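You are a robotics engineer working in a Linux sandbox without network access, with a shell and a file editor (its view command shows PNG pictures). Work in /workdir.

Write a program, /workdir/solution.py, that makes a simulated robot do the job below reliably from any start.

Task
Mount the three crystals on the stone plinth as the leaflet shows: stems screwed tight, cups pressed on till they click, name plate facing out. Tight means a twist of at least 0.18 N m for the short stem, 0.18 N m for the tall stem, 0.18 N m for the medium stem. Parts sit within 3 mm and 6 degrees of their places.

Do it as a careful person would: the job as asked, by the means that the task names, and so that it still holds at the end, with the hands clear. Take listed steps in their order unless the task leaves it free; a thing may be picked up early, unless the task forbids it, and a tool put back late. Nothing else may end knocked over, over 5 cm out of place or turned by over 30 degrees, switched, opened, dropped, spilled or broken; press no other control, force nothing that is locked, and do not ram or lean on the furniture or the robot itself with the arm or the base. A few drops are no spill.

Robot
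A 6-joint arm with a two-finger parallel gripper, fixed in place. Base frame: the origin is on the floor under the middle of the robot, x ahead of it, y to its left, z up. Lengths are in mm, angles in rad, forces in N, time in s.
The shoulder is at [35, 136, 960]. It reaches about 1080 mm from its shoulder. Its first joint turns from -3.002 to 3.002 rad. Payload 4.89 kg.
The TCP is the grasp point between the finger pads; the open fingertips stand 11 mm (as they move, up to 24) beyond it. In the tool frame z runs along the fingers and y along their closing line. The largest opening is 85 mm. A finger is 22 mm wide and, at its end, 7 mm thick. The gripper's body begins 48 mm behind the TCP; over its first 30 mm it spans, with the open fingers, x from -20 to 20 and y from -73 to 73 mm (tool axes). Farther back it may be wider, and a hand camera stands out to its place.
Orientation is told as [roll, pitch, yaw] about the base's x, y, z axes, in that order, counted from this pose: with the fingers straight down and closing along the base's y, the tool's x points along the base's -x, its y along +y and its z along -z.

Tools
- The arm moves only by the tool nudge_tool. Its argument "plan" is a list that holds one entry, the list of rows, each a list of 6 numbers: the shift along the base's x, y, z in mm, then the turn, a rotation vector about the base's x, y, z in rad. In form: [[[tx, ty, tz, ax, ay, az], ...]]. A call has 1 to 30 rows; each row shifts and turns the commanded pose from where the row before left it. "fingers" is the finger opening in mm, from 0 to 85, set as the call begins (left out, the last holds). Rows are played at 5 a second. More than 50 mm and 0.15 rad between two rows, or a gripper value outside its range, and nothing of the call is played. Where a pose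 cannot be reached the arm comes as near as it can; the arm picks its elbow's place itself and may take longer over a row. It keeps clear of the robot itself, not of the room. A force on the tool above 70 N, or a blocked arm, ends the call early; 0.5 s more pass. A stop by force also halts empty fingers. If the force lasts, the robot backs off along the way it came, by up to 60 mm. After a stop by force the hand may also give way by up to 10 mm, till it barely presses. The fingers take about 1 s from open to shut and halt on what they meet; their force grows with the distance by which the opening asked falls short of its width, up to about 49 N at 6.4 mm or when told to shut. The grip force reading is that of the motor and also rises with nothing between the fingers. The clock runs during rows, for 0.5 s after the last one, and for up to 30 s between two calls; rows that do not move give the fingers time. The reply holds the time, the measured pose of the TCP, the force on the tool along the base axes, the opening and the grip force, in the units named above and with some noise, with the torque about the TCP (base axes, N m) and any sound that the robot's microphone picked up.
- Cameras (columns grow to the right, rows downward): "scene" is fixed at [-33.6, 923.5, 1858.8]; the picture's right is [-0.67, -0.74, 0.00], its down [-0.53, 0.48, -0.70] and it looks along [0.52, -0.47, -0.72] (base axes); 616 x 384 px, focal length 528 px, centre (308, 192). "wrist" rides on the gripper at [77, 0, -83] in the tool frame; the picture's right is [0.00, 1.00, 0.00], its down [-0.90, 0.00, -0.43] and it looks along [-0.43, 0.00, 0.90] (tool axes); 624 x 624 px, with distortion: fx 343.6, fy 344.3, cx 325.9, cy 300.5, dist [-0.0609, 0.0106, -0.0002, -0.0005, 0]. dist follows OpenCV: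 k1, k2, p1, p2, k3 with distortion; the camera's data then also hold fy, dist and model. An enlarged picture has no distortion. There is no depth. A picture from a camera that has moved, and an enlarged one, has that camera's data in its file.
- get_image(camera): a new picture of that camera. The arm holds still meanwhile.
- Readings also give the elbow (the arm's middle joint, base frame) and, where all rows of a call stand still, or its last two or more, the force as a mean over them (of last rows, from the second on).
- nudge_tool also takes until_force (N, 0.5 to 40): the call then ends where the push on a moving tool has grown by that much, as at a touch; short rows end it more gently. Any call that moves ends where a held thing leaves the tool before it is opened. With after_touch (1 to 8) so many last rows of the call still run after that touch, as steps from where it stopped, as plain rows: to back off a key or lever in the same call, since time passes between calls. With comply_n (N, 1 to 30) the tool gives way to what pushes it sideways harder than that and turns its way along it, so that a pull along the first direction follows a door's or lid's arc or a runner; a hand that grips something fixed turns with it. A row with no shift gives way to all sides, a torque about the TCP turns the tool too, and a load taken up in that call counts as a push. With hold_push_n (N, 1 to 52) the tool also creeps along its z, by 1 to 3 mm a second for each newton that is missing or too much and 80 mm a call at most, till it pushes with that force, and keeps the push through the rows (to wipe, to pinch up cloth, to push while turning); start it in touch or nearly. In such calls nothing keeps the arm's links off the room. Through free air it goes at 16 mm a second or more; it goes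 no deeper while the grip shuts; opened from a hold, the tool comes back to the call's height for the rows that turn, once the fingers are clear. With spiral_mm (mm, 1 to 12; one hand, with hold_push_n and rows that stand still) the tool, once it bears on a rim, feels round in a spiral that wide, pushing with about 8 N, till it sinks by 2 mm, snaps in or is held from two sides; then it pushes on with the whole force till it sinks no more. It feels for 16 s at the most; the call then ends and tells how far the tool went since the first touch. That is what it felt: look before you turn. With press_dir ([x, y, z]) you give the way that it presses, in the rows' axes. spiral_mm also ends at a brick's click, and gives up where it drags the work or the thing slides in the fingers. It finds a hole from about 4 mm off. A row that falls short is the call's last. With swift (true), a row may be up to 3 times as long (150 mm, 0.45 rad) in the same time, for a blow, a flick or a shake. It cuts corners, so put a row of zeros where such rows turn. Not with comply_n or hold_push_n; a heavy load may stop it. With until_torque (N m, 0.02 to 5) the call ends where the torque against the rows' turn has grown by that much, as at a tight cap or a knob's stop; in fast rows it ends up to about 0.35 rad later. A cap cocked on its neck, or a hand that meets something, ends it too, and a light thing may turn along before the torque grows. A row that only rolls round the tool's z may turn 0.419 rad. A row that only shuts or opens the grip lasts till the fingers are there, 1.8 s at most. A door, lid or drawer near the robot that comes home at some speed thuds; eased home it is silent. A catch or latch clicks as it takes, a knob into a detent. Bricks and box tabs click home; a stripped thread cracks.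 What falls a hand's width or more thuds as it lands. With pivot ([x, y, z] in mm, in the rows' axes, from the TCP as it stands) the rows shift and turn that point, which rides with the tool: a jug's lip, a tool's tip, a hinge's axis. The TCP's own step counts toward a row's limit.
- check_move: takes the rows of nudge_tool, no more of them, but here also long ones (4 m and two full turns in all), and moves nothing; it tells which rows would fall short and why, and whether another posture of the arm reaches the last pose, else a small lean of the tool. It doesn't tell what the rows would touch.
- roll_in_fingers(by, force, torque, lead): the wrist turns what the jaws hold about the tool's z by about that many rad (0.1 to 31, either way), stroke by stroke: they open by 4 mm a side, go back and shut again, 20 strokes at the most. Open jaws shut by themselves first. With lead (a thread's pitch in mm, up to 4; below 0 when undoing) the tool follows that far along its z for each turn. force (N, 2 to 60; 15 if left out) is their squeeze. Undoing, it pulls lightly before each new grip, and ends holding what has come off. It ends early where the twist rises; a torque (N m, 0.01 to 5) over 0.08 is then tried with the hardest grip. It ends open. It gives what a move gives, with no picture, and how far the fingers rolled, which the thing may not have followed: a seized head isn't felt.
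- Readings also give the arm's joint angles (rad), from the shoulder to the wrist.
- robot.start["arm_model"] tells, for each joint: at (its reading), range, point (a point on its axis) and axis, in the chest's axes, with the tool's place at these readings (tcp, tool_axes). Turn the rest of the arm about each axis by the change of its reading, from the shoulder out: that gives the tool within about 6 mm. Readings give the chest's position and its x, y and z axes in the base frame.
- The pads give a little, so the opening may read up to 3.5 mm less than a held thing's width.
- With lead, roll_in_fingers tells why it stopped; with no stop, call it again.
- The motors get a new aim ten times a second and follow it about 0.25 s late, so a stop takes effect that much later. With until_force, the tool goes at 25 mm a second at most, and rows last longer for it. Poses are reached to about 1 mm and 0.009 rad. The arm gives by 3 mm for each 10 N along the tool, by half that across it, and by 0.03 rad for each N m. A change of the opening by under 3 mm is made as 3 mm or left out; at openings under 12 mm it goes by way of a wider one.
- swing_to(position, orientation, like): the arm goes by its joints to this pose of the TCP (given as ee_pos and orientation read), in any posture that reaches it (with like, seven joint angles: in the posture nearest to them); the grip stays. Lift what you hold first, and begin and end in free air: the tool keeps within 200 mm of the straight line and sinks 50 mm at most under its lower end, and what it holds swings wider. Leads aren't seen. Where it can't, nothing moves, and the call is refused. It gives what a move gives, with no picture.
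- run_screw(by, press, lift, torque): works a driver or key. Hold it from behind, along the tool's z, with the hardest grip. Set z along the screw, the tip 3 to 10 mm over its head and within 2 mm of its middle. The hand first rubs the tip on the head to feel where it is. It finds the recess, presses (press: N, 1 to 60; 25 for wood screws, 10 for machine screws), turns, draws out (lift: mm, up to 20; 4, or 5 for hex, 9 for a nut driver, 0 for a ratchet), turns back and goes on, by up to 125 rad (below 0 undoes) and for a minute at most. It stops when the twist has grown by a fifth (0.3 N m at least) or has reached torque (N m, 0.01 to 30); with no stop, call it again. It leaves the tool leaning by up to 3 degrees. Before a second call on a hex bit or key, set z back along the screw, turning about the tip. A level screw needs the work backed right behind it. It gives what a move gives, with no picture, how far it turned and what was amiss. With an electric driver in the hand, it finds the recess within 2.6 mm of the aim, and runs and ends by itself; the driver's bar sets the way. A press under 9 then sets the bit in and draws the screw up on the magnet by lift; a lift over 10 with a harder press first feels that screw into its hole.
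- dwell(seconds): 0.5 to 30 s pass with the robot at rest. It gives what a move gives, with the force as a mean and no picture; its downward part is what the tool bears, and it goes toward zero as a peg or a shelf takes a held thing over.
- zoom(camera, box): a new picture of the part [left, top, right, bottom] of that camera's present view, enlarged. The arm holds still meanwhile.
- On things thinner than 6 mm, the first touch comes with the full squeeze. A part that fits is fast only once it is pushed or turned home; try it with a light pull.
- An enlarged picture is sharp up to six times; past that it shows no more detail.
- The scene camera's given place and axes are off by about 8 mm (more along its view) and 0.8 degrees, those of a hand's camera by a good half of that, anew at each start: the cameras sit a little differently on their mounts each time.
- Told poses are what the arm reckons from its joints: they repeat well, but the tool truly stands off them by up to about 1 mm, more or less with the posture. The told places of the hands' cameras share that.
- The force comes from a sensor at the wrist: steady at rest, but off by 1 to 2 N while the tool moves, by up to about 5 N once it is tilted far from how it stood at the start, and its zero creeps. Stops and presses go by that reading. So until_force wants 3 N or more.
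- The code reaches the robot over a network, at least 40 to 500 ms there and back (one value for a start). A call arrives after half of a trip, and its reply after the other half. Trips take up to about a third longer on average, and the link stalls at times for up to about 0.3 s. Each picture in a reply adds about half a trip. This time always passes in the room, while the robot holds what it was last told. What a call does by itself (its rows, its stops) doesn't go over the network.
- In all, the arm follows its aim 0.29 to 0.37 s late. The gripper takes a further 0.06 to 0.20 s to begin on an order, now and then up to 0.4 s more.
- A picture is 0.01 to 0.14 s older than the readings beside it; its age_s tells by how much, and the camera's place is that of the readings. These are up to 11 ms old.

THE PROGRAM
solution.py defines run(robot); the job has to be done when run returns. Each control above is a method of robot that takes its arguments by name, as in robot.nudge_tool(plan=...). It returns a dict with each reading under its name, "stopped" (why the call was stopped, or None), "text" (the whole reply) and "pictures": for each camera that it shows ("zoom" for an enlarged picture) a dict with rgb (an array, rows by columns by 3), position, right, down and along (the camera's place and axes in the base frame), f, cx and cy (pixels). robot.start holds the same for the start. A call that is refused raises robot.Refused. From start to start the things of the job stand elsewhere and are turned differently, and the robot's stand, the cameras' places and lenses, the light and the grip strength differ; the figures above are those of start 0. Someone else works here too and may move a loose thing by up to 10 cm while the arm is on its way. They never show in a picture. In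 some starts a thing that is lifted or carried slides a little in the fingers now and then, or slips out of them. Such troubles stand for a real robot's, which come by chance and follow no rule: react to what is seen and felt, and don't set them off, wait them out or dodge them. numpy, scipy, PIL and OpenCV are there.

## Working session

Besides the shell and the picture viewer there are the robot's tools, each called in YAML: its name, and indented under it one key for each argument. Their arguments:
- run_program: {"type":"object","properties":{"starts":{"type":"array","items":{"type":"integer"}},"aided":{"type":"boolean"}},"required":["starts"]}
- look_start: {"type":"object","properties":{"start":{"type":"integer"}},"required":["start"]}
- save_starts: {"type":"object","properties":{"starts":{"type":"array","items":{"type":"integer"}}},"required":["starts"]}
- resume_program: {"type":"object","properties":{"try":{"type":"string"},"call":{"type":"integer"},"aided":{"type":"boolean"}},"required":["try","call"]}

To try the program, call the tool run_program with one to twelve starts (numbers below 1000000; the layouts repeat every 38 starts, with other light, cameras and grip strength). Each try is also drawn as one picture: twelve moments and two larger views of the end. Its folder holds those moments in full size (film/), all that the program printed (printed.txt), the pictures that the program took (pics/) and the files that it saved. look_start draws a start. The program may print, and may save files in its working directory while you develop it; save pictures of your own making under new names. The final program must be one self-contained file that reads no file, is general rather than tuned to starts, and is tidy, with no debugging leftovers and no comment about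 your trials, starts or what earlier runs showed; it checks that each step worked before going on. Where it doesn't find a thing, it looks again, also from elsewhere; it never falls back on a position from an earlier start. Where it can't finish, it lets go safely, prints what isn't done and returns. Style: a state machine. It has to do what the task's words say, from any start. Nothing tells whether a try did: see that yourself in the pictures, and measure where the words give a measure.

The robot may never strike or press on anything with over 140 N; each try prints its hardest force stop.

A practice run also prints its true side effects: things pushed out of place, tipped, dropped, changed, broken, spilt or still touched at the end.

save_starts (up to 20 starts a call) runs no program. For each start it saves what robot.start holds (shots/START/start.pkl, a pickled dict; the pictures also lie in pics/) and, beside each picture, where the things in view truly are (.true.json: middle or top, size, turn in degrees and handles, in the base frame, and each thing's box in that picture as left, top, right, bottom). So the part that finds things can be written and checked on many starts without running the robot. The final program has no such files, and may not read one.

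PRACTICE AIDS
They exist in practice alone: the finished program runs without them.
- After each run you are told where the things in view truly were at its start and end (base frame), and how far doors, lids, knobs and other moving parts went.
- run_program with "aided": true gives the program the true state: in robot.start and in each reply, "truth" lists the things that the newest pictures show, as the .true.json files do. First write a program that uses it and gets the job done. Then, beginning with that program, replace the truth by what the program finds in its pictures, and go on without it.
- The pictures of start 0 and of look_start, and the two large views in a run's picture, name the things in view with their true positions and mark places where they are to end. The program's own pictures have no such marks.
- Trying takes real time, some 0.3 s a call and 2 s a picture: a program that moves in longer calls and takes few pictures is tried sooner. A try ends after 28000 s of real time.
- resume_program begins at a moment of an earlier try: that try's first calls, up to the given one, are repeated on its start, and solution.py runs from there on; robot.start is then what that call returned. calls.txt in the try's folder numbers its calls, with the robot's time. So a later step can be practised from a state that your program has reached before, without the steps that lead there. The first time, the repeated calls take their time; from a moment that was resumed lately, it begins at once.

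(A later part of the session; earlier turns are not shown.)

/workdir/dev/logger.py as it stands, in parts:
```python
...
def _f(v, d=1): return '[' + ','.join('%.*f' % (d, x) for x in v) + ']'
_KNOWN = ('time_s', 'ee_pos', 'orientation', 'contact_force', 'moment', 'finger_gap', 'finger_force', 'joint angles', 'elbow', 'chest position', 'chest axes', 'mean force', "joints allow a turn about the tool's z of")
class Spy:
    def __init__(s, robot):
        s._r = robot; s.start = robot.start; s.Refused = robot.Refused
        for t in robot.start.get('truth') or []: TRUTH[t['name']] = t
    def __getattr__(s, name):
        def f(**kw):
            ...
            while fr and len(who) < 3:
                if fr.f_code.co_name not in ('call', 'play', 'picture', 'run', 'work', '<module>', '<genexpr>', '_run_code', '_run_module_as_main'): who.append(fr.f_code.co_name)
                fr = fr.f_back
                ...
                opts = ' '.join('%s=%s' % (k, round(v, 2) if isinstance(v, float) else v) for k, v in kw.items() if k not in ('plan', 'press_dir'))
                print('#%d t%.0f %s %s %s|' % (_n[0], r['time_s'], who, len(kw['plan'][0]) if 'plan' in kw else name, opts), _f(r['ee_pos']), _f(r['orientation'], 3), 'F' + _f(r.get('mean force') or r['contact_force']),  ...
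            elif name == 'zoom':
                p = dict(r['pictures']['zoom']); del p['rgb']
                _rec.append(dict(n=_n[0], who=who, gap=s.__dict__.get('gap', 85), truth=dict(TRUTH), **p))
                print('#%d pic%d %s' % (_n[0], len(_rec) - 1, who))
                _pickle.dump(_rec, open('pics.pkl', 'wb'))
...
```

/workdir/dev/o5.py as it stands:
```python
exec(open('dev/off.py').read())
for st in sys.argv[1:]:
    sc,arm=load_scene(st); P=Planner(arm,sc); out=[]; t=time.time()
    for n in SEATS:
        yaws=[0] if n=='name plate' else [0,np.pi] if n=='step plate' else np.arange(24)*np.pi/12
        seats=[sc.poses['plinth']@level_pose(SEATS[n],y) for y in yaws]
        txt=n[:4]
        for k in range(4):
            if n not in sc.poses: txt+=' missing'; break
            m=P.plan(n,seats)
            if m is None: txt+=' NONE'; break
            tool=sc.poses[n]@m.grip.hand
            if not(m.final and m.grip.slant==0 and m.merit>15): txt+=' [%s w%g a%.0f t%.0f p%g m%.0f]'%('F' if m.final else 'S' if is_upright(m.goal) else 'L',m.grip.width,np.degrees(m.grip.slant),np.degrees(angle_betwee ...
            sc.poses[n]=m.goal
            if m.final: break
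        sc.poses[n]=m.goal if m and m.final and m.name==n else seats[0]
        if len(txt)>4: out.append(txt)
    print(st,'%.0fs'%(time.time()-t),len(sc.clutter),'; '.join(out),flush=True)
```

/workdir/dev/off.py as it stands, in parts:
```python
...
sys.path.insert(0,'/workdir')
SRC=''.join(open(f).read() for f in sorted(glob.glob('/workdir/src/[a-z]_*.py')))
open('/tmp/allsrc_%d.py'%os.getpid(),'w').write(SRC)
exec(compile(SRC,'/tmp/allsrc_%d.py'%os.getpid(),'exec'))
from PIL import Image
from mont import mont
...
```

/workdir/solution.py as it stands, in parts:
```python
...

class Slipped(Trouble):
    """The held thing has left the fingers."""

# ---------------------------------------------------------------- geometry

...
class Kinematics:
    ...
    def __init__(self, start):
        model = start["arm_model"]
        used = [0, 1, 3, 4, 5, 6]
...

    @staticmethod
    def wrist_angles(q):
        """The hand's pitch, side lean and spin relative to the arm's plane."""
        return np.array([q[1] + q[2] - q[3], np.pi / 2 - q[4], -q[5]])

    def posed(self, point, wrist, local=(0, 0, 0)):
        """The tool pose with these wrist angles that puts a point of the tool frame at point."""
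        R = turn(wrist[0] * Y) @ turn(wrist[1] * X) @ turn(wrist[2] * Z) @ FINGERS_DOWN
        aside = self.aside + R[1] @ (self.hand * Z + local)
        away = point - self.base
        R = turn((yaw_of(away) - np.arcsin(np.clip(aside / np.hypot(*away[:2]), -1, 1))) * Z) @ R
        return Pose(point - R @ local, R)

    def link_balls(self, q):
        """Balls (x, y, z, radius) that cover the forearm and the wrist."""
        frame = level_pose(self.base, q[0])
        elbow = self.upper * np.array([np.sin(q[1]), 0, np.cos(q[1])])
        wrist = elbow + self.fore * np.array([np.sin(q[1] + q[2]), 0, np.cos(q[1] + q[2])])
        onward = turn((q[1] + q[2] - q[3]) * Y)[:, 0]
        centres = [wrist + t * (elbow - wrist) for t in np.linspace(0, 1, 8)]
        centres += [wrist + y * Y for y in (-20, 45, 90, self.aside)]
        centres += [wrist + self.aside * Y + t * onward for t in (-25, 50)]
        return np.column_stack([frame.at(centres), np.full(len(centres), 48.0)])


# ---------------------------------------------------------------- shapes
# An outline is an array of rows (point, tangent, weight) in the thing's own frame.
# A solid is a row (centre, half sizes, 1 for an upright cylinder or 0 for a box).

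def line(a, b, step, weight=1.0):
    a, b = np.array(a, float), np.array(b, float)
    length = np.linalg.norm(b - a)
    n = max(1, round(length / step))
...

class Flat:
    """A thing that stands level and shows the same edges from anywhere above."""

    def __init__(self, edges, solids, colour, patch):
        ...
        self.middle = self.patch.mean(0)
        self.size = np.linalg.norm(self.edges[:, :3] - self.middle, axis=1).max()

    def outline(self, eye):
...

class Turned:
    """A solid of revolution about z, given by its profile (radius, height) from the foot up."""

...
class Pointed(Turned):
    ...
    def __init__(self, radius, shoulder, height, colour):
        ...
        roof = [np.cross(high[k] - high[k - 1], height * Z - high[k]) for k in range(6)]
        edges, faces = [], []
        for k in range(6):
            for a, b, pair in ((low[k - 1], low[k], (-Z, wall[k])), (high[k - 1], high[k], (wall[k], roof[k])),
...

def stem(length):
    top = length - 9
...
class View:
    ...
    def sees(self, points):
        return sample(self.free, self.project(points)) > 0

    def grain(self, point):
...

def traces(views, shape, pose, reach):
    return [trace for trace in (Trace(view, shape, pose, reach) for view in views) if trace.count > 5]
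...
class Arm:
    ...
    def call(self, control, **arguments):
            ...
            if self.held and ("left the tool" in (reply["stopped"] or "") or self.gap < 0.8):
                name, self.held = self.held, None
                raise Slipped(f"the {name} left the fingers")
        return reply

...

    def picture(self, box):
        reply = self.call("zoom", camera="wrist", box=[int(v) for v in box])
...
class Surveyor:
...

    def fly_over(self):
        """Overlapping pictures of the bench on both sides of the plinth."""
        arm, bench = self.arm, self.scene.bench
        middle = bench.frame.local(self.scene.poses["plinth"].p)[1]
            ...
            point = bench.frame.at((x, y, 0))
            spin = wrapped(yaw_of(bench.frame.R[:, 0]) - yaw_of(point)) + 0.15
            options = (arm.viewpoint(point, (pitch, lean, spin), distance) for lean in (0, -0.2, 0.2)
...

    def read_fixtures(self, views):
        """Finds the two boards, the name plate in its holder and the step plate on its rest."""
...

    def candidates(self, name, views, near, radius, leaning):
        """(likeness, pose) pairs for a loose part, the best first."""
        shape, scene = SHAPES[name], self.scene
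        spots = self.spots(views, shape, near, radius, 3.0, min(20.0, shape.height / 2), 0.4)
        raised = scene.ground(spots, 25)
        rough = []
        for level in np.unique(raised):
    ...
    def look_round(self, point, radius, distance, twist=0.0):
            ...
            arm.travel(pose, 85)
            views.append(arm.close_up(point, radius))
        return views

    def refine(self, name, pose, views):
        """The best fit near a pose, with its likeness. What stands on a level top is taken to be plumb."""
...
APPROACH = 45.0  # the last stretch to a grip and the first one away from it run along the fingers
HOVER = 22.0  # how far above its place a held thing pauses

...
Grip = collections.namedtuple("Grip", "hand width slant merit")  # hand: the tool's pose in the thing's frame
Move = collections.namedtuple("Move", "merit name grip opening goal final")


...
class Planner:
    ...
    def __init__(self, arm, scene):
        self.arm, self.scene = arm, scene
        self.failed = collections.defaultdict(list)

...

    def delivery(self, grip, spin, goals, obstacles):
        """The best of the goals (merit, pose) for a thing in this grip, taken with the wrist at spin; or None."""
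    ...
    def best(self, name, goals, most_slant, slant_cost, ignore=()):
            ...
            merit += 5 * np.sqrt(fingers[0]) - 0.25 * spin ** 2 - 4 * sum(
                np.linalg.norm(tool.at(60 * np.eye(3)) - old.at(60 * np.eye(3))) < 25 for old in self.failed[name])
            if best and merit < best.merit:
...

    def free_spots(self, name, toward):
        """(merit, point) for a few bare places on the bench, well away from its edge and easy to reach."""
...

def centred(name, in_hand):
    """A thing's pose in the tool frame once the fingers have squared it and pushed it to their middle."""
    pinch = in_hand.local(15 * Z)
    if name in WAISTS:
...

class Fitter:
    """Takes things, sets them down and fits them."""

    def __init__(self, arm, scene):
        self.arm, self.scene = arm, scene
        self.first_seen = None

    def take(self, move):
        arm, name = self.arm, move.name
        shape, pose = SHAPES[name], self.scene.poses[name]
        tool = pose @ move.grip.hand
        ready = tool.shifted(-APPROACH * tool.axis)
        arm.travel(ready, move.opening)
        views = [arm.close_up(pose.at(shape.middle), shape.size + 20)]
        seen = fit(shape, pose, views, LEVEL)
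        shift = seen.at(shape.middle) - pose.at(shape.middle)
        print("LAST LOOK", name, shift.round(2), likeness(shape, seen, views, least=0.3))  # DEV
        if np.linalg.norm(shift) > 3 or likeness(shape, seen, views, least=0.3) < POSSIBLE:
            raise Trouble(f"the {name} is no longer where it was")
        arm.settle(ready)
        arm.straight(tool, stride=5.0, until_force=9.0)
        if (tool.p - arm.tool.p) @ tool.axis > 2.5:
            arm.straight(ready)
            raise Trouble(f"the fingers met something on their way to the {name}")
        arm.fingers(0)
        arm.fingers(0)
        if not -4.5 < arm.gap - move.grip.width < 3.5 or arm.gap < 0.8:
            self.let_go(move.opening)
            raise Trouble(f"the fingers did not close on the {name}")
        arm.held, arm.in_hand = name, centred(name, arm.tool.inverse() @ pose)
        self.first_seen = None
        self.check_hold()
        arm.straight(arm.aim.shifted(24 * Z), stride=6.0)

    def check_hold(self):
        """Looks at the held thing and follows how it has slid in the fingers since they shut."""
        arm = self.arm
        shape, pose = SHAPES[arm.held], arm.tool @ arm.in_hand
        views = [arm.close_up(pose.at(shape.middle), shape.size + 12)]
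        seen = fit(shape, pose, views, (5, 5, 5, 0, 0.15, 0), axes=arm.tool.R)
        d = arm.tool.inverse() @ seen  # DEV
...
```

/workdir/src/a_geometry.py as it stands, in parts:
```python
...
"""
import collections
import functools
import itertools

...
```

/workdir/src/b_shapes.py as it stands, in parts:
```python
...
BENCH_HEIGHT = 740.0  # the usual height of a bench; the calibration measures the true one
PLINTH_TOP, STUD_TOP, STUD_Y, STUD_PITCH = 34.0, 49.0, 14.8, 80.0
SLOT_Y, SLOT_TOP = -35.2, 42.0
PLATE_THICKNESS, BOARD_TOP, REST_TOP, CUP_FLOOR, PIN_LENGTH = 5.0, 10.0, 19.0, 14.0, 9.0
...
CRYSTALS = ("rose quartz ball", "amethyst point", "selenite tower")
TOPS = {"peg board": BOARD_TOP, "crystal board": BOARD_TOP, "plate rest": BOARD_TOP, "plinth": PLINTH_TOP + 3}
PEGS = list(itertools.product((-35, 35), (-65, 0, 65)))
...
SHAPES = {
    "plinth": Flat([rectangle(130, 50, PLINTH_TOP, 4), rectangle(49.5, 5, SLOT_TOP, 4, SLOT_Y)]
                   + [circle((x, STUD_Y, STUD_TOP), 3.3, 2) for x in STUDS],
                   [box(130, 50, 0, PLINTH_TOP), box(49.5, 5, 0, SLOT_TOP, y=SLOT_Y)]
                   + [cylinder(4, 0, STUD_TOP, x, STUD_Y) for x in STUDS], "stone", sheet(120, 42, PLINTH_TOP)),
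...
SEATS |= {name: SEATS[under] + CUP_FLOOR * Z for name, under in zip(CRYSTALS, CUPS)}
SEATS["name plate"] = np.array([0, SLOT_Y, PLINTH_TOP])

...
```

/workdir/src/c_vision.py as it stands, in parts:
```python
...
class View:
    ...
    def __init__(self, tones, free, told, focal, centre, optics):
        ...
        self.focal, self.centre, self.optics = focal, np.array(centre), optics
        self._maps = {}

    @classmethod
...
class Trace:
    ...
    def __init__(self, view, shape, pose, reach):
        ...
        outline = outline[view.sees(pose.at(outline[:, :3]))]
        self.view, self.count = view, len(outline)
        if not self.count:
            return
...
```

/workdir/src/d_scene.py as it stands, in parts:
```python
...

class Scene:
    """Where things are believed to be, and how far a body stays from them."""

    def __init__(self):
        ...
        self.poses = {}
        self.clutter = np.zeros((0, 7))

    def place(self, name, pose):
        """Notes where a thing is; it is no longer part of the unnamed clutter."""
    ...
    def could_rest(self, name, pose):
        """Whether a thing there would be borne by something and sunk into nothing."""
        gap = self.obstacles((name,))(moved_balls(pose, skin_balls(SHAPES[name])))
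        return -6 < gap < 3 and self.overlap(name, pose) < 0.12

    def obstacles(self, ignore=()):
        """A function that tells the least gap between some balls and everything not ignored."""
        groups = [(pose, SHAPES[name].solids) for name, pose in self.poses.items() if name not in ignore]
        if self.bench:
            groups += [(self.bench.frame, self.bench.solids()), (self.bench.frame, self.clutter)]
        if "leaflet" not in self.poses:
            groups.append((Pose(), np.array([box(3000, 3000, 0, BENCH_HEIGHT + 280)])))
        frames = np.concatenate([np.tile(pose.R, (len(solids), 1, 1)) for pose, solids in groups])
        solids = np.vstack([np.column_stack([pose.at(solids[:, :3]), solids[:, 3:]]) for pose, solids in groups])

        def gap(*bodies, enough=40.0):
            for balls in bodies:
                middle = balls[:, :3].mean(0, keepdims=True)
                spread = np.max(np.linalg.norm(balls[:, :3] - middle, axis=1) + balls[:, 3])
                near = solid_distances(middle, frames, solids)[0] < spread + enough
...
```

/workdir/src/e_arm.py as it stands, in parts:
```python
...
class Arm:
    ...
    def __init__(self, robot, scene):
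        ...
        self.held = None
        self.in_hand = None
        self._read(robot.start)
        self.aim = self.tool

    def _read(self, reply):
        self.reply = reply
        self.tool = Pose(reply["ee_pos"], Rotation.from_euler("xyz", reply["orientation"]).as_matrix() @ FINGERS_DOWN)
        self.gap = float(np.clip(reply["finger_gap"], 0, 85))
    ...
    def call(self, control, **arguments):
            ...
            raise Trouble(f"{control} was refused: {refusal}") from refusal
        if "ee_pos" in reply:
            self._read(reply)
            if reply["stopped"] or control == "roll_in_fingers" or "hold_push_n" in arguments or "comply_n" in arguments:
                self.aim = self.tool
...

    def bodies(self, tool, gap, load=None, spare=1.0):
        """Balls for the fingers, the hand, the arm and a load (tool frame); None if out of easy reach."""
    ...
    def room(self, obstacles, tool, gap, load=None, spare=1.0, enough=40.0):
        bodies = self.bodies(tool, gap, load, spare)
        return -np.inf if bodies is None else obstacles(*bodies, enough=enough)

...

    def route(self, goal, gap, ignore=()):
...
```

```bash
cd /workdir && python - <<'EOF'
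import re
def sub(f,a,b,n=1):
    s=open(f).read(); assert s.count(a)>=1,(f,a); open(f,'w').write(s.replace(a,b) if n==0 else s.replace(a,b,n))
open('dev/ed.py','w').write('''def sub(f,a,b):
    import glob
    f=glob.glob('/workdir/src/'+f+'_*.py')[0] if len(f)==1 else f
    s=open(f).read(); assert s.count(a)==1,(f,s.count(a),a[:70]); open(f,'w').write(s.replace(a,b))
def between(f,a,z,b):
    """replace from a up to (not including) z; z=None: to the end"""
    import glob
    f=glob.glob('/workdir/src/'+f+'_*.py')[0] if len(f)==1 else f
    s=open(f).read(); assert s.count(a)==1,(f,s.count(a),a[:70]); i=s.index(a); j=s.index(z,i+1) if z else len(s); open(f,'w').write(s[:i]+b+s[j:])
''')
exec(open('dev/ed.py').read())
sub('a','import collections\n','import collections\nimport contextlib\n')
sub('b','34.0, 49.0, 14.8, 80.0','34.0, 49.0, 14.0, 80.0')
sub('b','SLOT_Y, SLOT_TOP = -35.2, 42.0','SLOT_Y, SLOT_TOP = -36.0, 42.0')
sub('b','rectangle(49.5, 5, SLOT_TOP, 4, SLOT_Y)','rectangle(49, 5, SLOT_TOP, 4, SLOT_Y)')
sub('b','box(49.5, 5, 0, SLOT_TOP','box(49, 5, 0, SLOT_TOP')
sub('b','SEATS["name plate"] =','SEATS["rose quartz ball"] += 2 * Z  # the ball rests on the prongs\nSEATS["name plate"] =')
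sub('b','TOPS = {','FIXTURES = ("crystal board", "peg board", "plate rest")\nTOPS = {')

# vision: things in front hide parts of an outline
sub('c','        self._maps = {}\n','        self.screens = None\n        self._maps = {}\n')
sub('c','''        self.view, self.count = view, len(outline)
''','''        if view.screens and len(outline):
            outline = outline[~view.screens.hide(pose.at(outline[:, :3]), camera.p)]
        self.view, self.count = view, len(outline)
''')

# scene
between('d','    def obstacles(self, ignore=()):',None,'''    def obstacles(self, ignore=()):
        groups = [(pose, SHAPES[name].solids) for name, pose in self.poses.items() if name not in ignore]
        if self.bench:
            groups += [(self.bench.frame, self.bench.solids()), (self.bench.frame, self.clutter)]
        if "leaflet" not in self.poses:
            groups.append((Pose(), np.array([box(3000, 3000, 0, BENCH_HEIGHT + 280)])))
        return Obstacles(groups)

    def screens(self, name):
        """The known things that may stand between a camera and this one."""
        return Obstacles([(pose, SHAPES[other].solids) for other, pose in self.poses.items() if other != name])


''')
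sub('d','class Scene:\n','''class Obstacles:
    """Solids in the base frame, from groups (pose, solids)."""

    def __init__(self, groups):
        self.frames = np.concatenate([np.tile(pose.R, (len(solids), 1, 1)) for pose, solids in groups])
        self.solids = np.vstack([np.column_stack([pose.at(solids[:, :3]), solids[:, 3:]]) for pose, solids in groups])

    def distances(self, points, enough):
        middle = points.mean(0, keepdims=True)
        spread = np.linalg.norm(points - middle, axis=1).max()
        near = solid_distances(middle, self.frames, self.solids)[0] < spread + enough
        return solid_distances(points, self.frames[near], self.solids[near]).min(1, initial=enough)

    def gap(self, *bodies, enough=40.0):
        """The least gap to any of the bodies' balls."""
        for balls in bodies:
            enough = min(enough, np.min(self.distances(balls[:, :3], enough + balls[:, 3].max()) - balls[:, 3]))
        return enough

    def hide(self, points, eye):
        """Which points cannot be seen from the eye."""
        rays = points[:, None] + unit(eye - points)[:, None] * np.linspace(2.0, 8.0, 10)[:, None] ** 2
        return (self.distances(rays.reshape(-1, 3), 0.0) < -0.5).reshape(len(points), -1).any(1)


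class Scene:
''')
sub('d','gap = self.obstacles((name,))(moved_balls','gap = self.obstacles((name,)).gap(moved_balls')
sub('d','''        self.clutter = np.zeros((0, 7))

''','''        self.mounted = []
        self.clutter = np.zeros((0, 7))

    @contextlib.contextmanager
    def supposing(self, poses):
        """Lets things stand elsewhere for a while, to plan ahead."""
        real = self.poses
        self.poses = real | poses
        try:
            yield
        finally:
            self.poses = real

    def seats(self, name):
        """The poses in which a part is rightly mounted."""
        count = {"name plate": 1, "step plate": 2}.get(name, 24)
        return [self.poses["plinth"] @ level_pose(SEATS[name], 2 * np.pi * k / count) for k in range(count)]

    def misfit(self, name, pose):
        """How far a part there is from its seat: sideways, upward and in angle."""
        there = self.poses["plinth"].inverse() @ pose
        x, y, z = there.p - SEATS[name]
        yaw = {"name plate": yaw_of(there.R[:, 0]), "step plate": wrapped(yaw_of(there.R[:, 0]), np.pi)}.get(name, 0.0)
        return np.hypot(x, y), z, np.hypot(angle_between(there.axis, Z), yaw)

    def move_plinth(self, pose, riders=()):
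        """Notes where the plinth is; what is mounted on it has gone along."""
        change = pose @ self.poses["plinth"].inverse()
        for name in {"plinth", *self.mounted, *riders}:
            self.place(name, change @ self.poses[name])

    def mark(self, point):
        """Notes that something unnamed reaches up to this point."""
        x, y, z = self.bench.frame.local(point)
        self.clutter = np.vstack([self.clutter, box(15, 15, 0, max(z, 5.0), x, y)])

''')

# arm
sub('e','obstacles(*bodies, enough=enough)','obstacles.gap(*bodies, enough=enough)')
sub('e','''        self.in_hand = None
''','''        self.in_hand = None
        self.heard = ""
''')
sub('e','''        if "ee_pos" in reply:
''','''        self.heard += " ".join(row for row in reply["text"].splitlines() if row.startswith("heard"))
        if "ee_pos" in reply:
''')
sub('e','''        self.reply = reply
''','')
sub('e','''if reply["stopped"] or control == "roll_in_fingers" or "hold_push_n" in arguments or "comply_n" in arguments:''','''if reply["stopped"] or "hold_push_n" in arguments:''')
sub('e','''        load = moved_balls(self.in_hand, skin_balls(SHAPES[self.held])) if self.held else None
''','''        load = self.load()
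''')
sub('e','''    def bodies(self,''','''    def load(self):
        """Balls in the tool frame for the held thing, if any."""
        return moved_balls(self.in_hand, skin_balls(SHAPES[self.held])) if self.held else None

    def bodies(self,''')
between('e','    def travel(self','        if stopped or np.linalg','''    def travel(self, goal, opening=None):
        """Goes to the goal through free air. Empty fingers take the opening as soon as there is room for it."""
        change = not self.held and opening is not None and abs(opening - self.gap) > 1
        early = change and (opening < self.gap or self.room(self.scene.obstacles(), self.aim, opening, spare=0) > 15)
        options = {"fingers": float(opening)} if early else {}
        stopped = self.play(self.route(goal, max(self.gap, opening) if early else self.gap), rest=1, **options)
''')
sub('e','''            raise Trouble(f"the arm was held up on its way ({stopped})")
''','''            raise Trouble(f"the arm was held up on its way ({stopped})")
        if change and abs(opening - self.gap) > 1.5:
            self.fingers(opening)
''')
sub('e','def route(self, goal, gap, ignore=()):','def route(self, goal, gap):')
sub('e','self.scene.obstacles((self.held, *ignore))','self.scene.obstacles((self.held,))')
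sub('e','pose, 85) > 28','pose, 85, self.load()) > 28')
sub('e','''    def viewpoint(self''','''    def look_past(self, point, radius):
        """A close-up without what the held thing covers."""
        view = self.close_up(point, radius)
        if self.held:
            view.hide(self.tool.at(self.load()[:, :3]), round(0.03 * view.focal))
        return view

    def viewpoint(self''')
sub('g','(10, 22, 42, 0, 60)','(10, 22, 43, 0, 60)')
EOF
python - <<'EOF'
import sys; sys.path.insert(0,'/workdir')
from tr import truth
import numpy as np
for s in range(38):
    t=truth(s)
    if 'name plate' in t and 'crystal board' in t:
        n,b=t['name plate'],t['crystal board']; print(s,(round(n['yaw']-b['yaw'])+180)%360-180,n['tilt'],end=' | ')
    else: print(s,'?',end=' | ')
EOF
```

```text
0 0 0 | 1 0 0 | 2 ? | 3 0 0 | 4 ? | 5 0 0 | 6 0 0 | 7 0 0 | 8 0 0 | 9 0 0 | 10 0 0 | 11 0 0 | 12 ? | 13 ? | 14 ? | 15 ? | 16 ? | 17 0 0 | 18 ? | 19 0 0 | 20 0 0 | 21 ? | 22 ? | 23 ? | 24 0 0 | 25 ? | 26 ? | 27 ? | 28 ? | 29 ? | 30 ? | 31 ? | 32 0 0 | 33 0 0 | 34 ? | 35 0 0 | 36 ? | 37 0 0 | 
```

```bash
cd /workdir && python - <<'EOF'
exec(open('dev/ed.py').read())
between('a','class Slipped','# ------','''class Lost(Trouble):
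    """A thing is not where it was believed to be; near is where it was last known."""

    def __init__(self, text, near=None):
        super().__init__(text)
        self.near = near


''')
sub('e','''                name, self.held = self.held, None
                raise Slipped(f"the {name} left the fingers")''','''                name, self.held = self.held, None
                del self.scene.poses[name]
                raise Lost(f"the {name} left the fingers", self.tool.p)''')

# ---- shapes: shared facet outline, name plate as a slab
sub('b','''class Flat:
''','''class Facets:
    """The edges of a convex body, each given by its ends and the normals of its two faces."""

    def __init__(self, sides, step):
        lines = [line(a, b, step) for a, b, _ in sides]
        self.edges = np.vstack(lines)
        self.faces = np.repeat([faces for _, _, faces in sides], [len(points) for points in lines], axis=0)

    def outline(self, eye):
        edges = self.edges.copy()
        faces = (np.einsum("nij,nj->ni", self.faces, eye - edges[:, :3]) > 0).sum(1)
        edges[:, 6] *= np.array([0.0, 1.0, 0.3])[faces]
        return edges[faces > 0]


class Flat:
''')
sub('b','''class Turned:
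''','''class Slab(Flat):
    """A thin plate that stands on its long edge, with its faces toward y."""

    def __init__(self, hx, hy, height, colour):
        sides = []
        for a, b, c in ((X, Y, Z), (Y, Z, X), (Z, X, Y)):
            for u, v in itertools.product((-b, b), (-c, c)):
                ends = (np.array([-a, a]) + u + v + Z) * [hx, hy, height / 2]
                sides.append((*ends, (u, v)))
        self.facets = Facets(sides, 2)
        super().__init__([self.facets.edges], [box(hx, hy, 0, height)], colour,
                         [(x, 0, 0.6 * height + z) for x, z, _ in sheet(hx - 3, 0.3 * height, 0)])

    def outline(self, eye):
        return self.facets.outline(eye)


class Turned:
''')
between('b','        edges, faces = [], []\n','def stem(','''        self.facets = Facets([side for k in range(6) for side in (
            (low[k - 1], low[k], (-Z, wall[k])), (high[k - 1], high[k], (wall[k], roof[k])),
            (low[k - 1], high[k - 1], (wall[k - 1], wall[k])), (high[k - 1], height * Z, (roof[k - 1], roof[k])))],
            self.STEP)

    def outline(self, eye):
        return self.facets.outline(eye)


''')
sub('b','''        self.size = np.linalg.norm(self.edges[:, :3] - self.middle, axis=1).max()
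''','''        self.size = self.radius = np.linalg.norm(self.edges[:, :3] - self.middle, axis=1).max()
''')

# ---- survey
between('f','    def fly_over(self):','        arm, bench','''    def fly_over(self, twist):
        """Overlapping pictures of the bench on both sides of the plinth."""
''')
sub('f','yaw_of(point)) + 0.15','yaw_of(point)) + 0.15 + twist / 2')
between('f','    def read_fixtures(','    def candidates(','''    def search(self, near, twist):
        """Looks over the bench, and closely round a point if one is given; finds all that is not where it was."""
        scene = self.scene
        views = []
        if near is not None:
            with contextlib.suppress(Trouble):
                views += self.look_round(np.append(near[:2], scene.bench.level + 20), 170, 360, twist)
        self.read_bench(views + self.fly_over(twist))

    def read_bench(self, views):
        scene = self.scene
        self.follow_plinth(views)
        for name in scene.poses.keys() & {*FIXTURES, *SEATS} - set(scene.mounted):
            if self.judge(name, scene.poses[name], views) < SURE:
                del scene.poses[name]
        scene.clutter = scene.clutter[:0]
        self.read_fixtures(views)
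        scores = self.read_parts([name for name in SEATS if name not in scene.poses], views, scene.poses["plinth"].p, 620)
        print("PARTS", {k[:4]: round(v, 2) for k, v in scores.items()})  # DEV
        self.read_clutter(views + self.wide)

    @contextlib.contextmanager
    def screened(self, name, views):
        """For a while, leaves out of the views what other known things hide of this one."""
        screens = self.scene.screens(name, self.arm.held)
        for view in views:
            view.screens = screens
        yield
        for view in views:
            view.screens = None

    def judge(self, name, pose, views):
        """The likeness of a thing at, or within a hair of, a pose."""
        shape = SHAPES[name]
        chosen = best_views(views, pose.at(shape.patch), 6)
        with self.screened(name, chosen):
            score = likeness(shape, fit(shape, pose, chosen, UPRIGHT, (1.2, 0.8, 0.5)), chosen)
        print("JUDGE", name, round(score, 2))  # DEV
        return score

    def follow_plinth(self, views):
        """Finds the plinth again if it has been moved."""
        old = self.scene.poses["plinth"]
        still = self.judge("plinth", old, views)
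        if still < 0.6:
            score, pose = max(((self.judge("plinth", pose, views), pose) for _, pose in self.find_flat(
                "plinth", views, old.p, 200, 3.0, [Pose(R=turn(a * Z) @ old.R) for a in np.arange(-1.2, 1.2, 0.05)], -1)),
                key=lambda entry: entry[0])
            if score > max(still + 0.05, POSSIBLE):
                self.scene.move_plinth(pose)

    def read_fixtures(self, views):
        """Finds the two boards, the name plate in its holder and the step plate on its rest."""
        poses = self.scene.poses
        for name, attitudes in (("crystal board", level_attitudes()), ("peg board", level_attitudes(0, np.pi)),
                                ("step plate", level_attitudes(REST_TOP, np.pi)), ("plate rest", level_attitudes(0, np.pi))):
            found = [] if name in poses else self.find_flat(name, views, poses["plinth"].p, 520, 3.0, attitudes)
            print("FLAT", name, [round(score, 2) for score, _ in found])  # DEV
            found = [(score, pose) for score, pose in found if score > 0.3 and self.scene.overlap(name, pose) < 0.1]
            if name == "crystal board":
                found = [(likeness(SHAPES[name], pose, views) * (0.2 + likeness(SHAPES["name plate"], pose @ HOLDER, views, 1.0)),
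                          pose) for _, board in found for pose in (board, board @ HALF_TURN)]
            if found:
                poses[name] = max(found, key=lambda entry: entry[0])[1]
                if name == "step plate":
                    poses.setdefault("plate rest", poses[name].shifted(-REST_TOP * Z))
        if "name plate" not in poses and "crystal board" in poses:
            if self.judge("name plate", poses["crystal board"] @ HOLDER, views) > POSSIBLE:
                poses["name plate"] = poses["crystal board"] @ HOLDER

    def stray_plates(self, name, views, near, radius):
        """(likeness, pose) pairs for a plate that is off its usual place, perhaps a little aslant."""
        shape, found = SHAPES[name], []
        for level in (0, BOARD_TOP, REST_TOP, PLINTH_TOP + 3, STUD_TOP):
            for rest in (Pose(), Pose((0, 15, 1.5), turn(np.pi / 2 * X)))[:1 + isinstance(shape, Slab)]:
                attitudes = [attitude @ rest for attitude in level_attitudes(level, np.pi)]
                for score, pose in self.find_flat(name, views, near, radius, 3.0, attitudes):
                    chosen = best_views(views, pose.at(shape.patch), 6)
                    if score > 0.1:
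                        pose = fit(shape, pose, chosen, FREE, (5, 4, 3, 2, 1.5, 1, 0.6, 0.4))
                        found.append((likeness(shape, pose, chosen, least=2.5), pose))
        return sorted((entry for entry in found if self.scene.could_rest(name, entry[1])), key=lambda entry: -entry[0])

''')
sub('f','''        shape, scene = SHAPES[name], self.scene
        spots =''','''        shape, scene = SHAPES[name], self.scene
        if isinstance(shape, Flat):
            return [] if leaning else self.stray_plates(name, views, near, radius)
        spots =''')
sub('f','views.append(arm.close_up(point, radius))\n        return views','views.append(arm.look_past(point, radius))\n        return views')
between('f','    def refine(',None,'''    @staticmethod
    def refine(shape, pose, views):
        """The best fit near a pose, with its likeness. What stands nearly plumb is taken to stand plumb."""
        flat = isinstance(shape, Flat)
        starts = [pose] + [pose.shifted(by * pose.axis) for by in ((5,) if flat or is_upright(pose) else (-10, -5, 5, 10))]
        if not flat and shape.symmetry:
            starts += [pose @ level_pose((0, 0, 0), k * shape.symmetry / 4) for k in (1, 2, 3)]
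        fits = [fit(shape, start, views, FREE, (3, 2.5, 1.8, 1.2, 0.8, 0.5, 0.3)) for start in starts]
        best = max(fits, key=lambda other: likeness(shape, other, views, 0.4))
        starts = [pose] + [best.shifted(by) for by in 1.7 * np.vstack([np.eye(3), -np.eye(3)])]
        fits = [fit(shape, start, views, FREE, (0.8, 0.5, 0.3, 0.3)) for start in starts]
        best = max(fits + [best], key=lambda other: likeness(shape, other, views, 0.4))
        if angle_between(best.axis, Z) < min(0.08, 3 / shape.size) or isinstance(shape, Ball):
            best = best.turned(turn_onto(best.axis, Z), best.at(shape.middle))
            best = fit(shape, best, views, UPRIGHT, (0.6, 0.4, 0.3))
        return likeness(shape, best, views), best

    def inspect(self, name, twist):
        """Measures a thing from close by, where it is believed to be."""
        shape, pose = SHAPES[name], self.scene.poses.get(name)
        if pose is None:
            raise Lost(f"the {name} is nowhere to be seen")
        views = self.look_round(pose.at(shape.middle), shape.size + 25, max(230, 2.3 * shape.size), twist)
        with self.screened(name, views):
            score, seen = self.refine(shape, pose, views)
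        print("INSPECT", name, round(score, 2), (seen.p - pose.p).round(1), dev_err(name, seen))  # DEV
        if score < SURE:
            raise Lost(f"the {name} is not where it was", pose.p)
        return seen


''')
sub('d','''    def screens(self, name):
        """The known things that may stand between a camera and this one."""
        return Obstacles([(pose, SHAPES[other].solids) for other, pose in self.poses.items() if other != name])''','''    def screens(self, *ignore):
        """The known things, which may hide one another from a camera."""
        return Obstacles([(self.bench.frame, self.clutter[:0])]
                         + [(pose, SHAPES[name].solids) for name, pose in self.poses.items() if name not in ignore])''')

# ---- planner
sub('g','''Move = collections.namedtuple("Move", "merit name grip opening goal final")
''','''Purpose = collections.namedtuple("Purpose", "goals most_slant slant_cost final")  # goals: grip -> (merit, pose) pairs
Move = collections.namedtuple("Move", "merit name grip opening goal final")
''')
between('g','    def delivery(','    def free_spots(','''    def delivery(self, name, grip, spin, purpose, obstacles):
        """The best (merit, goal) for a thing in this grip, taken with the wrist at spin; or None."""
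        arm = self.arm
        options = []
        for merit, goal in purpose.goals(grip):
            q = arm.kinematics.easy_joints(goal @ grip.hand, 0.8)
            if q is not None:
                options.append((merit - 0.25 * q[5] ** 2 - 0.4 * abs(q[5] + spin), goal))
        best = None
        for merit, goal in sorted(options, key=lambda option: -option[0]):
            if best and merit < best[0]:
                break
            tool = (goal @ grip.hand).shifted(3.5 * Z)
            poses = [tool, tool.shifted(-APPROACH * tool.axis), tool.shifted(2 * HOVER * Z)]
            if purpose.final and name in STEMS:
                poses += [tool.turned(turn(a * Z), goal.p) for a in (-0.6, -0.3, 0.3, 0.6)]
            room = arm.room(obstacles, tool, grip.width, spare=0.6, enough=8.0)
            for pose in poses:
                room = arm.room(obstacles, pose, grip.width + RELEASE, spare=0.6, enough=room) if room > 0 else room
            if room > 0 and (best is None or merit + 1.5 * (room - 8) > best[0]):
                best = merit + 1.5 * (room - 8), goal
        return best

    def ranked_grips(self, name, pose, purpose):
        """(highest merit to hope for, merit, grip) for the grips that come from above, the best first."""
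        options = []
        for grip in grips_on(name):
            up = pose.R[2] @ grip.hand.R
            if grip.slant > purpose.most_slant or up[2] > -0.45:
                continue
            balls = hand_balls(grip.width + 3.6)
            lowest = np.min(balls[:, :3] @ up - balls[:, 3]) + pose.at(grip.hand.p)[2] - self.scene.bench.level
            if lowest > 0:
                merit = grip.merit - purpose.slant_cost(grip.slant) - 5 * np.arccos(min(1.0, -up[2])) ** 2
                options.append((merit + 5 * np.sqrt(min(lowest, 4)), merit, grip))
        return sorted(options, key=lambda option: -option[0])

    def best(self, name, purpose, ignore=()):
        """The best move for a purpose, or None."""
        pose = self.scene.poses[name]
        everything, others = self.scene.obstacles(ignore), self.scene.obstacles((name, *ignore))
        best, delivered, hopeless = None, 0, collections.Counter()
        for hope, merit, grip in self.ranked_grips(name, pose, purpose):
            if best and (hope < best.merit + 1 or delivered > 30):
                break
            tool = pose @ grip.hand
            kind = grip.width, *np.round(grip.hand.R[2], 2), round(grip.hand.p[2] / 8)
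            fingers = hopeless[kind] < 3 and self.opening_for(tool, grip.width, others, everything)
            if not fingers:
                continue
            spin = self.arm.wrist(tool)[2]
            merit += 5 * np.sqrt(fingers[0]) - 0.25 * spin ** 2 - 4 * sum(
                np.linalg.norm(tool.at(60 * np.eye(3)) - old.at(60 * np.eye(3))) < 25 for old in self.failed[name])
            if best and merit < best.merit:
                continue
            found = self.delivery(name, grip, spin, purpose, others)
            delivered += bool(found)
            hopeless[kind] += not found and name in WAISTS
            if found and (best is None or merit + found[0] > best.merit):
                best = Move(merit + found[0], name, grip, fingers[1], found[1], purpose.final)
        return best

''')
between('g','    def free_spots(',None,'''    def free_spots(self, name, shun):
        """(merit, point) for a few bare places on the bench, well away from its edge and easy to reach."""
        scene, bench = self.scene, self.scene.bench
        points = grid(bench.frame, *(np.arange(a, b, 18.0) for a, b in zip(bench.low, bench.high))).reshape(-1, 3)
        stretch = np.linalg.norm((points - self.arm.kinematics.base)[:, :2], axis=1)
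        way = sum(np.linalg.norm(points - pose.p, axis=1) for pose in (scene.poses[name], scene.seats(name)[0]))
        merits = -0.012 * way - 0.06 * np.maximum(stretch - 790, 0) + 0.06 * np.minimum(bench.inset(points), 170)
        free = scene.free_round(points, name) - SHAPES[name].radius
        merits += 0.25 * np.minimum(free, 40) + 0.05 * np.minimum(scene.free_round(points, name, (60, 100)), 120)
        fit_for_use = (bench.inset(points) > 60) & (stretch < 880) & (free > 12)
        if shun is not None:
            fit_for_use &= np.linalg.norm(points - shun, axis=1) > 170
        chosen = []
        for k in np.argsort(-merits):
            if len(chosen) < 8 and fit_for_use[k] and all(np.linalg.norm(points[k] - points[j]) > 55 for j in chosen):
                chosen.append(k)
        return [(merits[k] - merits[chosen[0]], points[k]) for k in chosen]

    def to_mount(self, name):
        seats = [(0, seat) for seat in self.scene.seats(name)]
        return Purpose(lambda grip: seats, 0.45 if name in STEMS + CUPS else 0.6, lambda slant: 25 * slant, True)

    def to_stand(self, name, shun=None):
        places = [(merit, level_pose(point, k * np.pi / 6)) for merit, point in self.free_spots(name, shun)
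                  for k in range(12)]
        return Purpose(lambda grip: places, 1.1, lambda slant: 5 * slant ** 2, False)

    def to_lay(self, name, shun=None):
        """Lying on its side, at places from which it can be stood up next."""
        shape, scene = SHAPES[name], self.scene
        lying = min(resting_attitudes(shape, [0], False), key=lambda attitude: abs(attitude.axis[2]))
        options = [(merit - 4 * abs(swing), level_pose(point, yaw_of(-point) - yaw_of(lying.axis) + swing) @ lying)
                   for merit, point in self.free_spots(name, shun) for swing in (0, -0.5, 0.5, -1.0, 1.0)]
        grips = self.ranked_grips(name, lying.shifted(scene.bench.level * Z), self.to_stand(name))[:60:3]
        others, spine = scene.obstacles((name,)), np.outer(np.linspace(0, shape.height, 4), Z)
        places = list(itertools.islice((
            (merit, place) for merit, place in sorted(options, key=lambda option: -option[0])
            if scene.free_round(place.at(spine), name).min() > shape.radius + 14
            and any(self.opening_for((place @ grip.hand).shifted(2 * Z), grip.width + 8, others, others)
                    for _, _, grip in grips)), 12))
        rolls = [level_pose((0, 0, 0), k * np.pi / 12) for k in range(24)]

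        def goals(grip):
            roll = min(rolls, key=lambda other: (lying @ other @ grip.hand).axis[2])
            return [(merit, place @ roll) for merit, place in places]

        return Purpose(goals, np.pi, lambda slant: 5 * (slant - np.pi / 2) ** 2, False)

    def purposes(self, name, mount, shun):
        """What may be done with a thing, the most useful first."""
        if mount:
            yield self.to_mount(name)
        if name in WAISTS:
            yield self.to_stand(name, shun)
            yield self.to_lay(name, shun)

    def plan(self, name, due=True, ignore=(), shun=None):
        """The next move for a thing that is due to be mounted, or else only to be put handier; or None."""
        mount = due and (is_upright(self.scene.poses[name]) or name not in WAISTS)
        return next(filter(None, (self.best(name, purpose, ignore) for purpose in self.purposes(name, mount, shun))), None)

    def in_place(self, name):
        """A move that only takes hold of a stem or cup where it stands, to fasten it; or None."""
        here = [(0, self.scene.poses[name])]
        return self.best(name, self.to_mount(name)._replace(goals=lambda grip: here))

    def amend(self, move, mount):
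        """The move for the held thing as it now sits in the fingers, or None."""
        arm = self.arm
        grip = move.grip._replace(hand=arm.in_hand.inverse(), width=round(arm.gap))
        for purpose in self.purposes(move.name, mount, None):
            found = self.delivery(move.name, grip, arm.wrist()[2], purpose, self.scene.obstacles((move.name,)))
            if found:
                return move._replace(grip=grip, goal=found[1], final=purpose.final)
        return None

    def shut_in_later(self, name):
        """Whether a thing could not be taken any more once the parts before it are mounted."""
        before = itertools.takewhile(lambda other: other != name, SEATS)
        with self.scene.supposing({other: self.scene.seats(other)[0] for other in before}):
            return self.plan(name) is None

    def blocker(self, name):
        """A loose part that is in the way of taking a thing and can itself be moved, or None."""
        scene = self.scene
        point = scene.poses[name].at(SHAPES[name].middle)
        near = sorted(WAISTS.keys() & scene.poses.keys() - {name, *scene.mounted},
                      key=lambda other: distances_to(other, scene.poses[other], point[None])[0])[:4]
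        for count in range(1, len(near) + 1):
            if self.plan(name, ignore=near[:count]):
                return next((other for other in near[count - 1::-1] if self.plan(other, False, shun=point)), None)
        return None


''')
sub('g','HOVER = 22.0','RELEASE = 10.0  # how much wider than a thing the fingers open to let go of it\nHOVER = 22.0')

between('h','class Fitter:',None,'''class Fitter:
    """Takes things, sets them down and fits them."""

    def __init__(self, arm, scene):
        self.arm, self.scene = arm, scene
        self.pictured = None  # the held thing's pose in the tool frame, as the camera shows it
        self.clarity = 0.0  # its likeness when the fingers had just shut

    def take(self, move):
        """Goes to a thing, sees that it is still there and shuts the fingers on it."""
        arm, name = self.arm, move.name
        shape, pose = SHAPES[name], self.scene.poses[name]
        tool = pose @ move.grip.hand
        ready = tool.shifted(-APPROACH * tool.axis)
        arm.travel(ready, move.opening)
        view = arm.close_up(pose.at(shape.middle), shape.size + 20)
        view.screens = self.scene.screens(name)
        seen = fit(shape, pose, [view], LEVEL)
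        shift = np.linalg.norm(seen.at(shape.middle) - pose.at(shape.middle))
        print("LAST LOOK", name, round(shift, 1), round(likeness(shape, seen, [view], least=0.3), 2), dev_err(name, pose))  # DEV
        if shift > 3 or likeness(shape, seen, [view], least=0.3) < POSSIBLE:
            raise Trouble(f"the {name} is no longer where it was")
        arm.settle(ready, within=0.6)
        arm.straight(tool, stride=5.0, until_force=9.0)
        if (tool.p - arm.tool.p) @ tool.axis > 2.5:
            arm.straight(ready)
            raise Trouble(f"the fingers met something on their way to the {name}")
        arm.fingers(0)
        arm.fingers(0)
        if not -4.5 < arm.gap - move.grip.width < 3.5 or arm.gap < 0.8:
            self.let_go(max(move.opening, arm.gap + 4))
            raise Trouble(f"the fingers did not close on the {name}")
        arm.held, arm.in_hand = name, centred(name, arm.tool.inverse() @ pose)
        self.clarity, self.pictured = self.picture_hold(arm.in_hand)
        if self.clarity > SURE and apart(shape, self.pictured, arm.in_hand) > 3:
            arm.in_hand = centred(name, self.pictured)

    def picture_hold(self, guess):
        """Likeness and pose in the tool frame of the held thing, which may have slid or swung from the guess."""
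        arm = self.arm
        shape, pose = SHAPES[arm.held], arm.tool @ guess
        views = [arm.close_up(pose.at(shape.middle), shape.size + 15)]
        pinch, closing = arm.tool.at(15 * Z), arm.tool.R[:, 1]
        down = unit(closing[2] * closing - Z)
        swings = (0,) if isinstance(shape, Ball) else np.array([0, -1, 1, -2, 2]) * min(0.2, 8 / shape.size)
        found = []
        for drop, swing in itertools.product((0, 5, 10, -5), swings):
            start = pose.turned(turn(swing * closing), pinch).shifted(drop * down)
            seen = fit(shape, start, views, (3, 1, 5, 0, 0.15 * (len(swings) > 1), 0), axes=arm.tool.R)
            found.append((likeness(shape, seen, views, 0.5, 0.3), seen))
        score, seen = max(found, key=lambda entry: entry[0] - 0.03 * min(apart(shape, entry[1], pose), 3))
        d = arm.tool.inverse() @ seen  # DEV
        print("HOLD", arm.held, round(score, 2), (d.p - guess.p).round(1), turn_vector(d.R @ guess.R.T)[1].round(3), "held:", dev_err(arm.held, arm.tool @ arm.in_hand), "seen:", dev_err(arm.held, seen))  # DEV
        return score, arm.tool.inverse() @ seen

    def check_hold(self):
        """Follows the held thing if it has slid in the fingers; tells how far that was."""
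        arm = self.arm
        score, seen = self.picture_hold(self.pictured)
        if score < 0.55 * self.clarity:
            raise Trouble(f"the {arm.held} has shifted in the fingers")
        slid = apart(SHAPES[arm.held], seen, self.pictured)
        if slid > 1.0:
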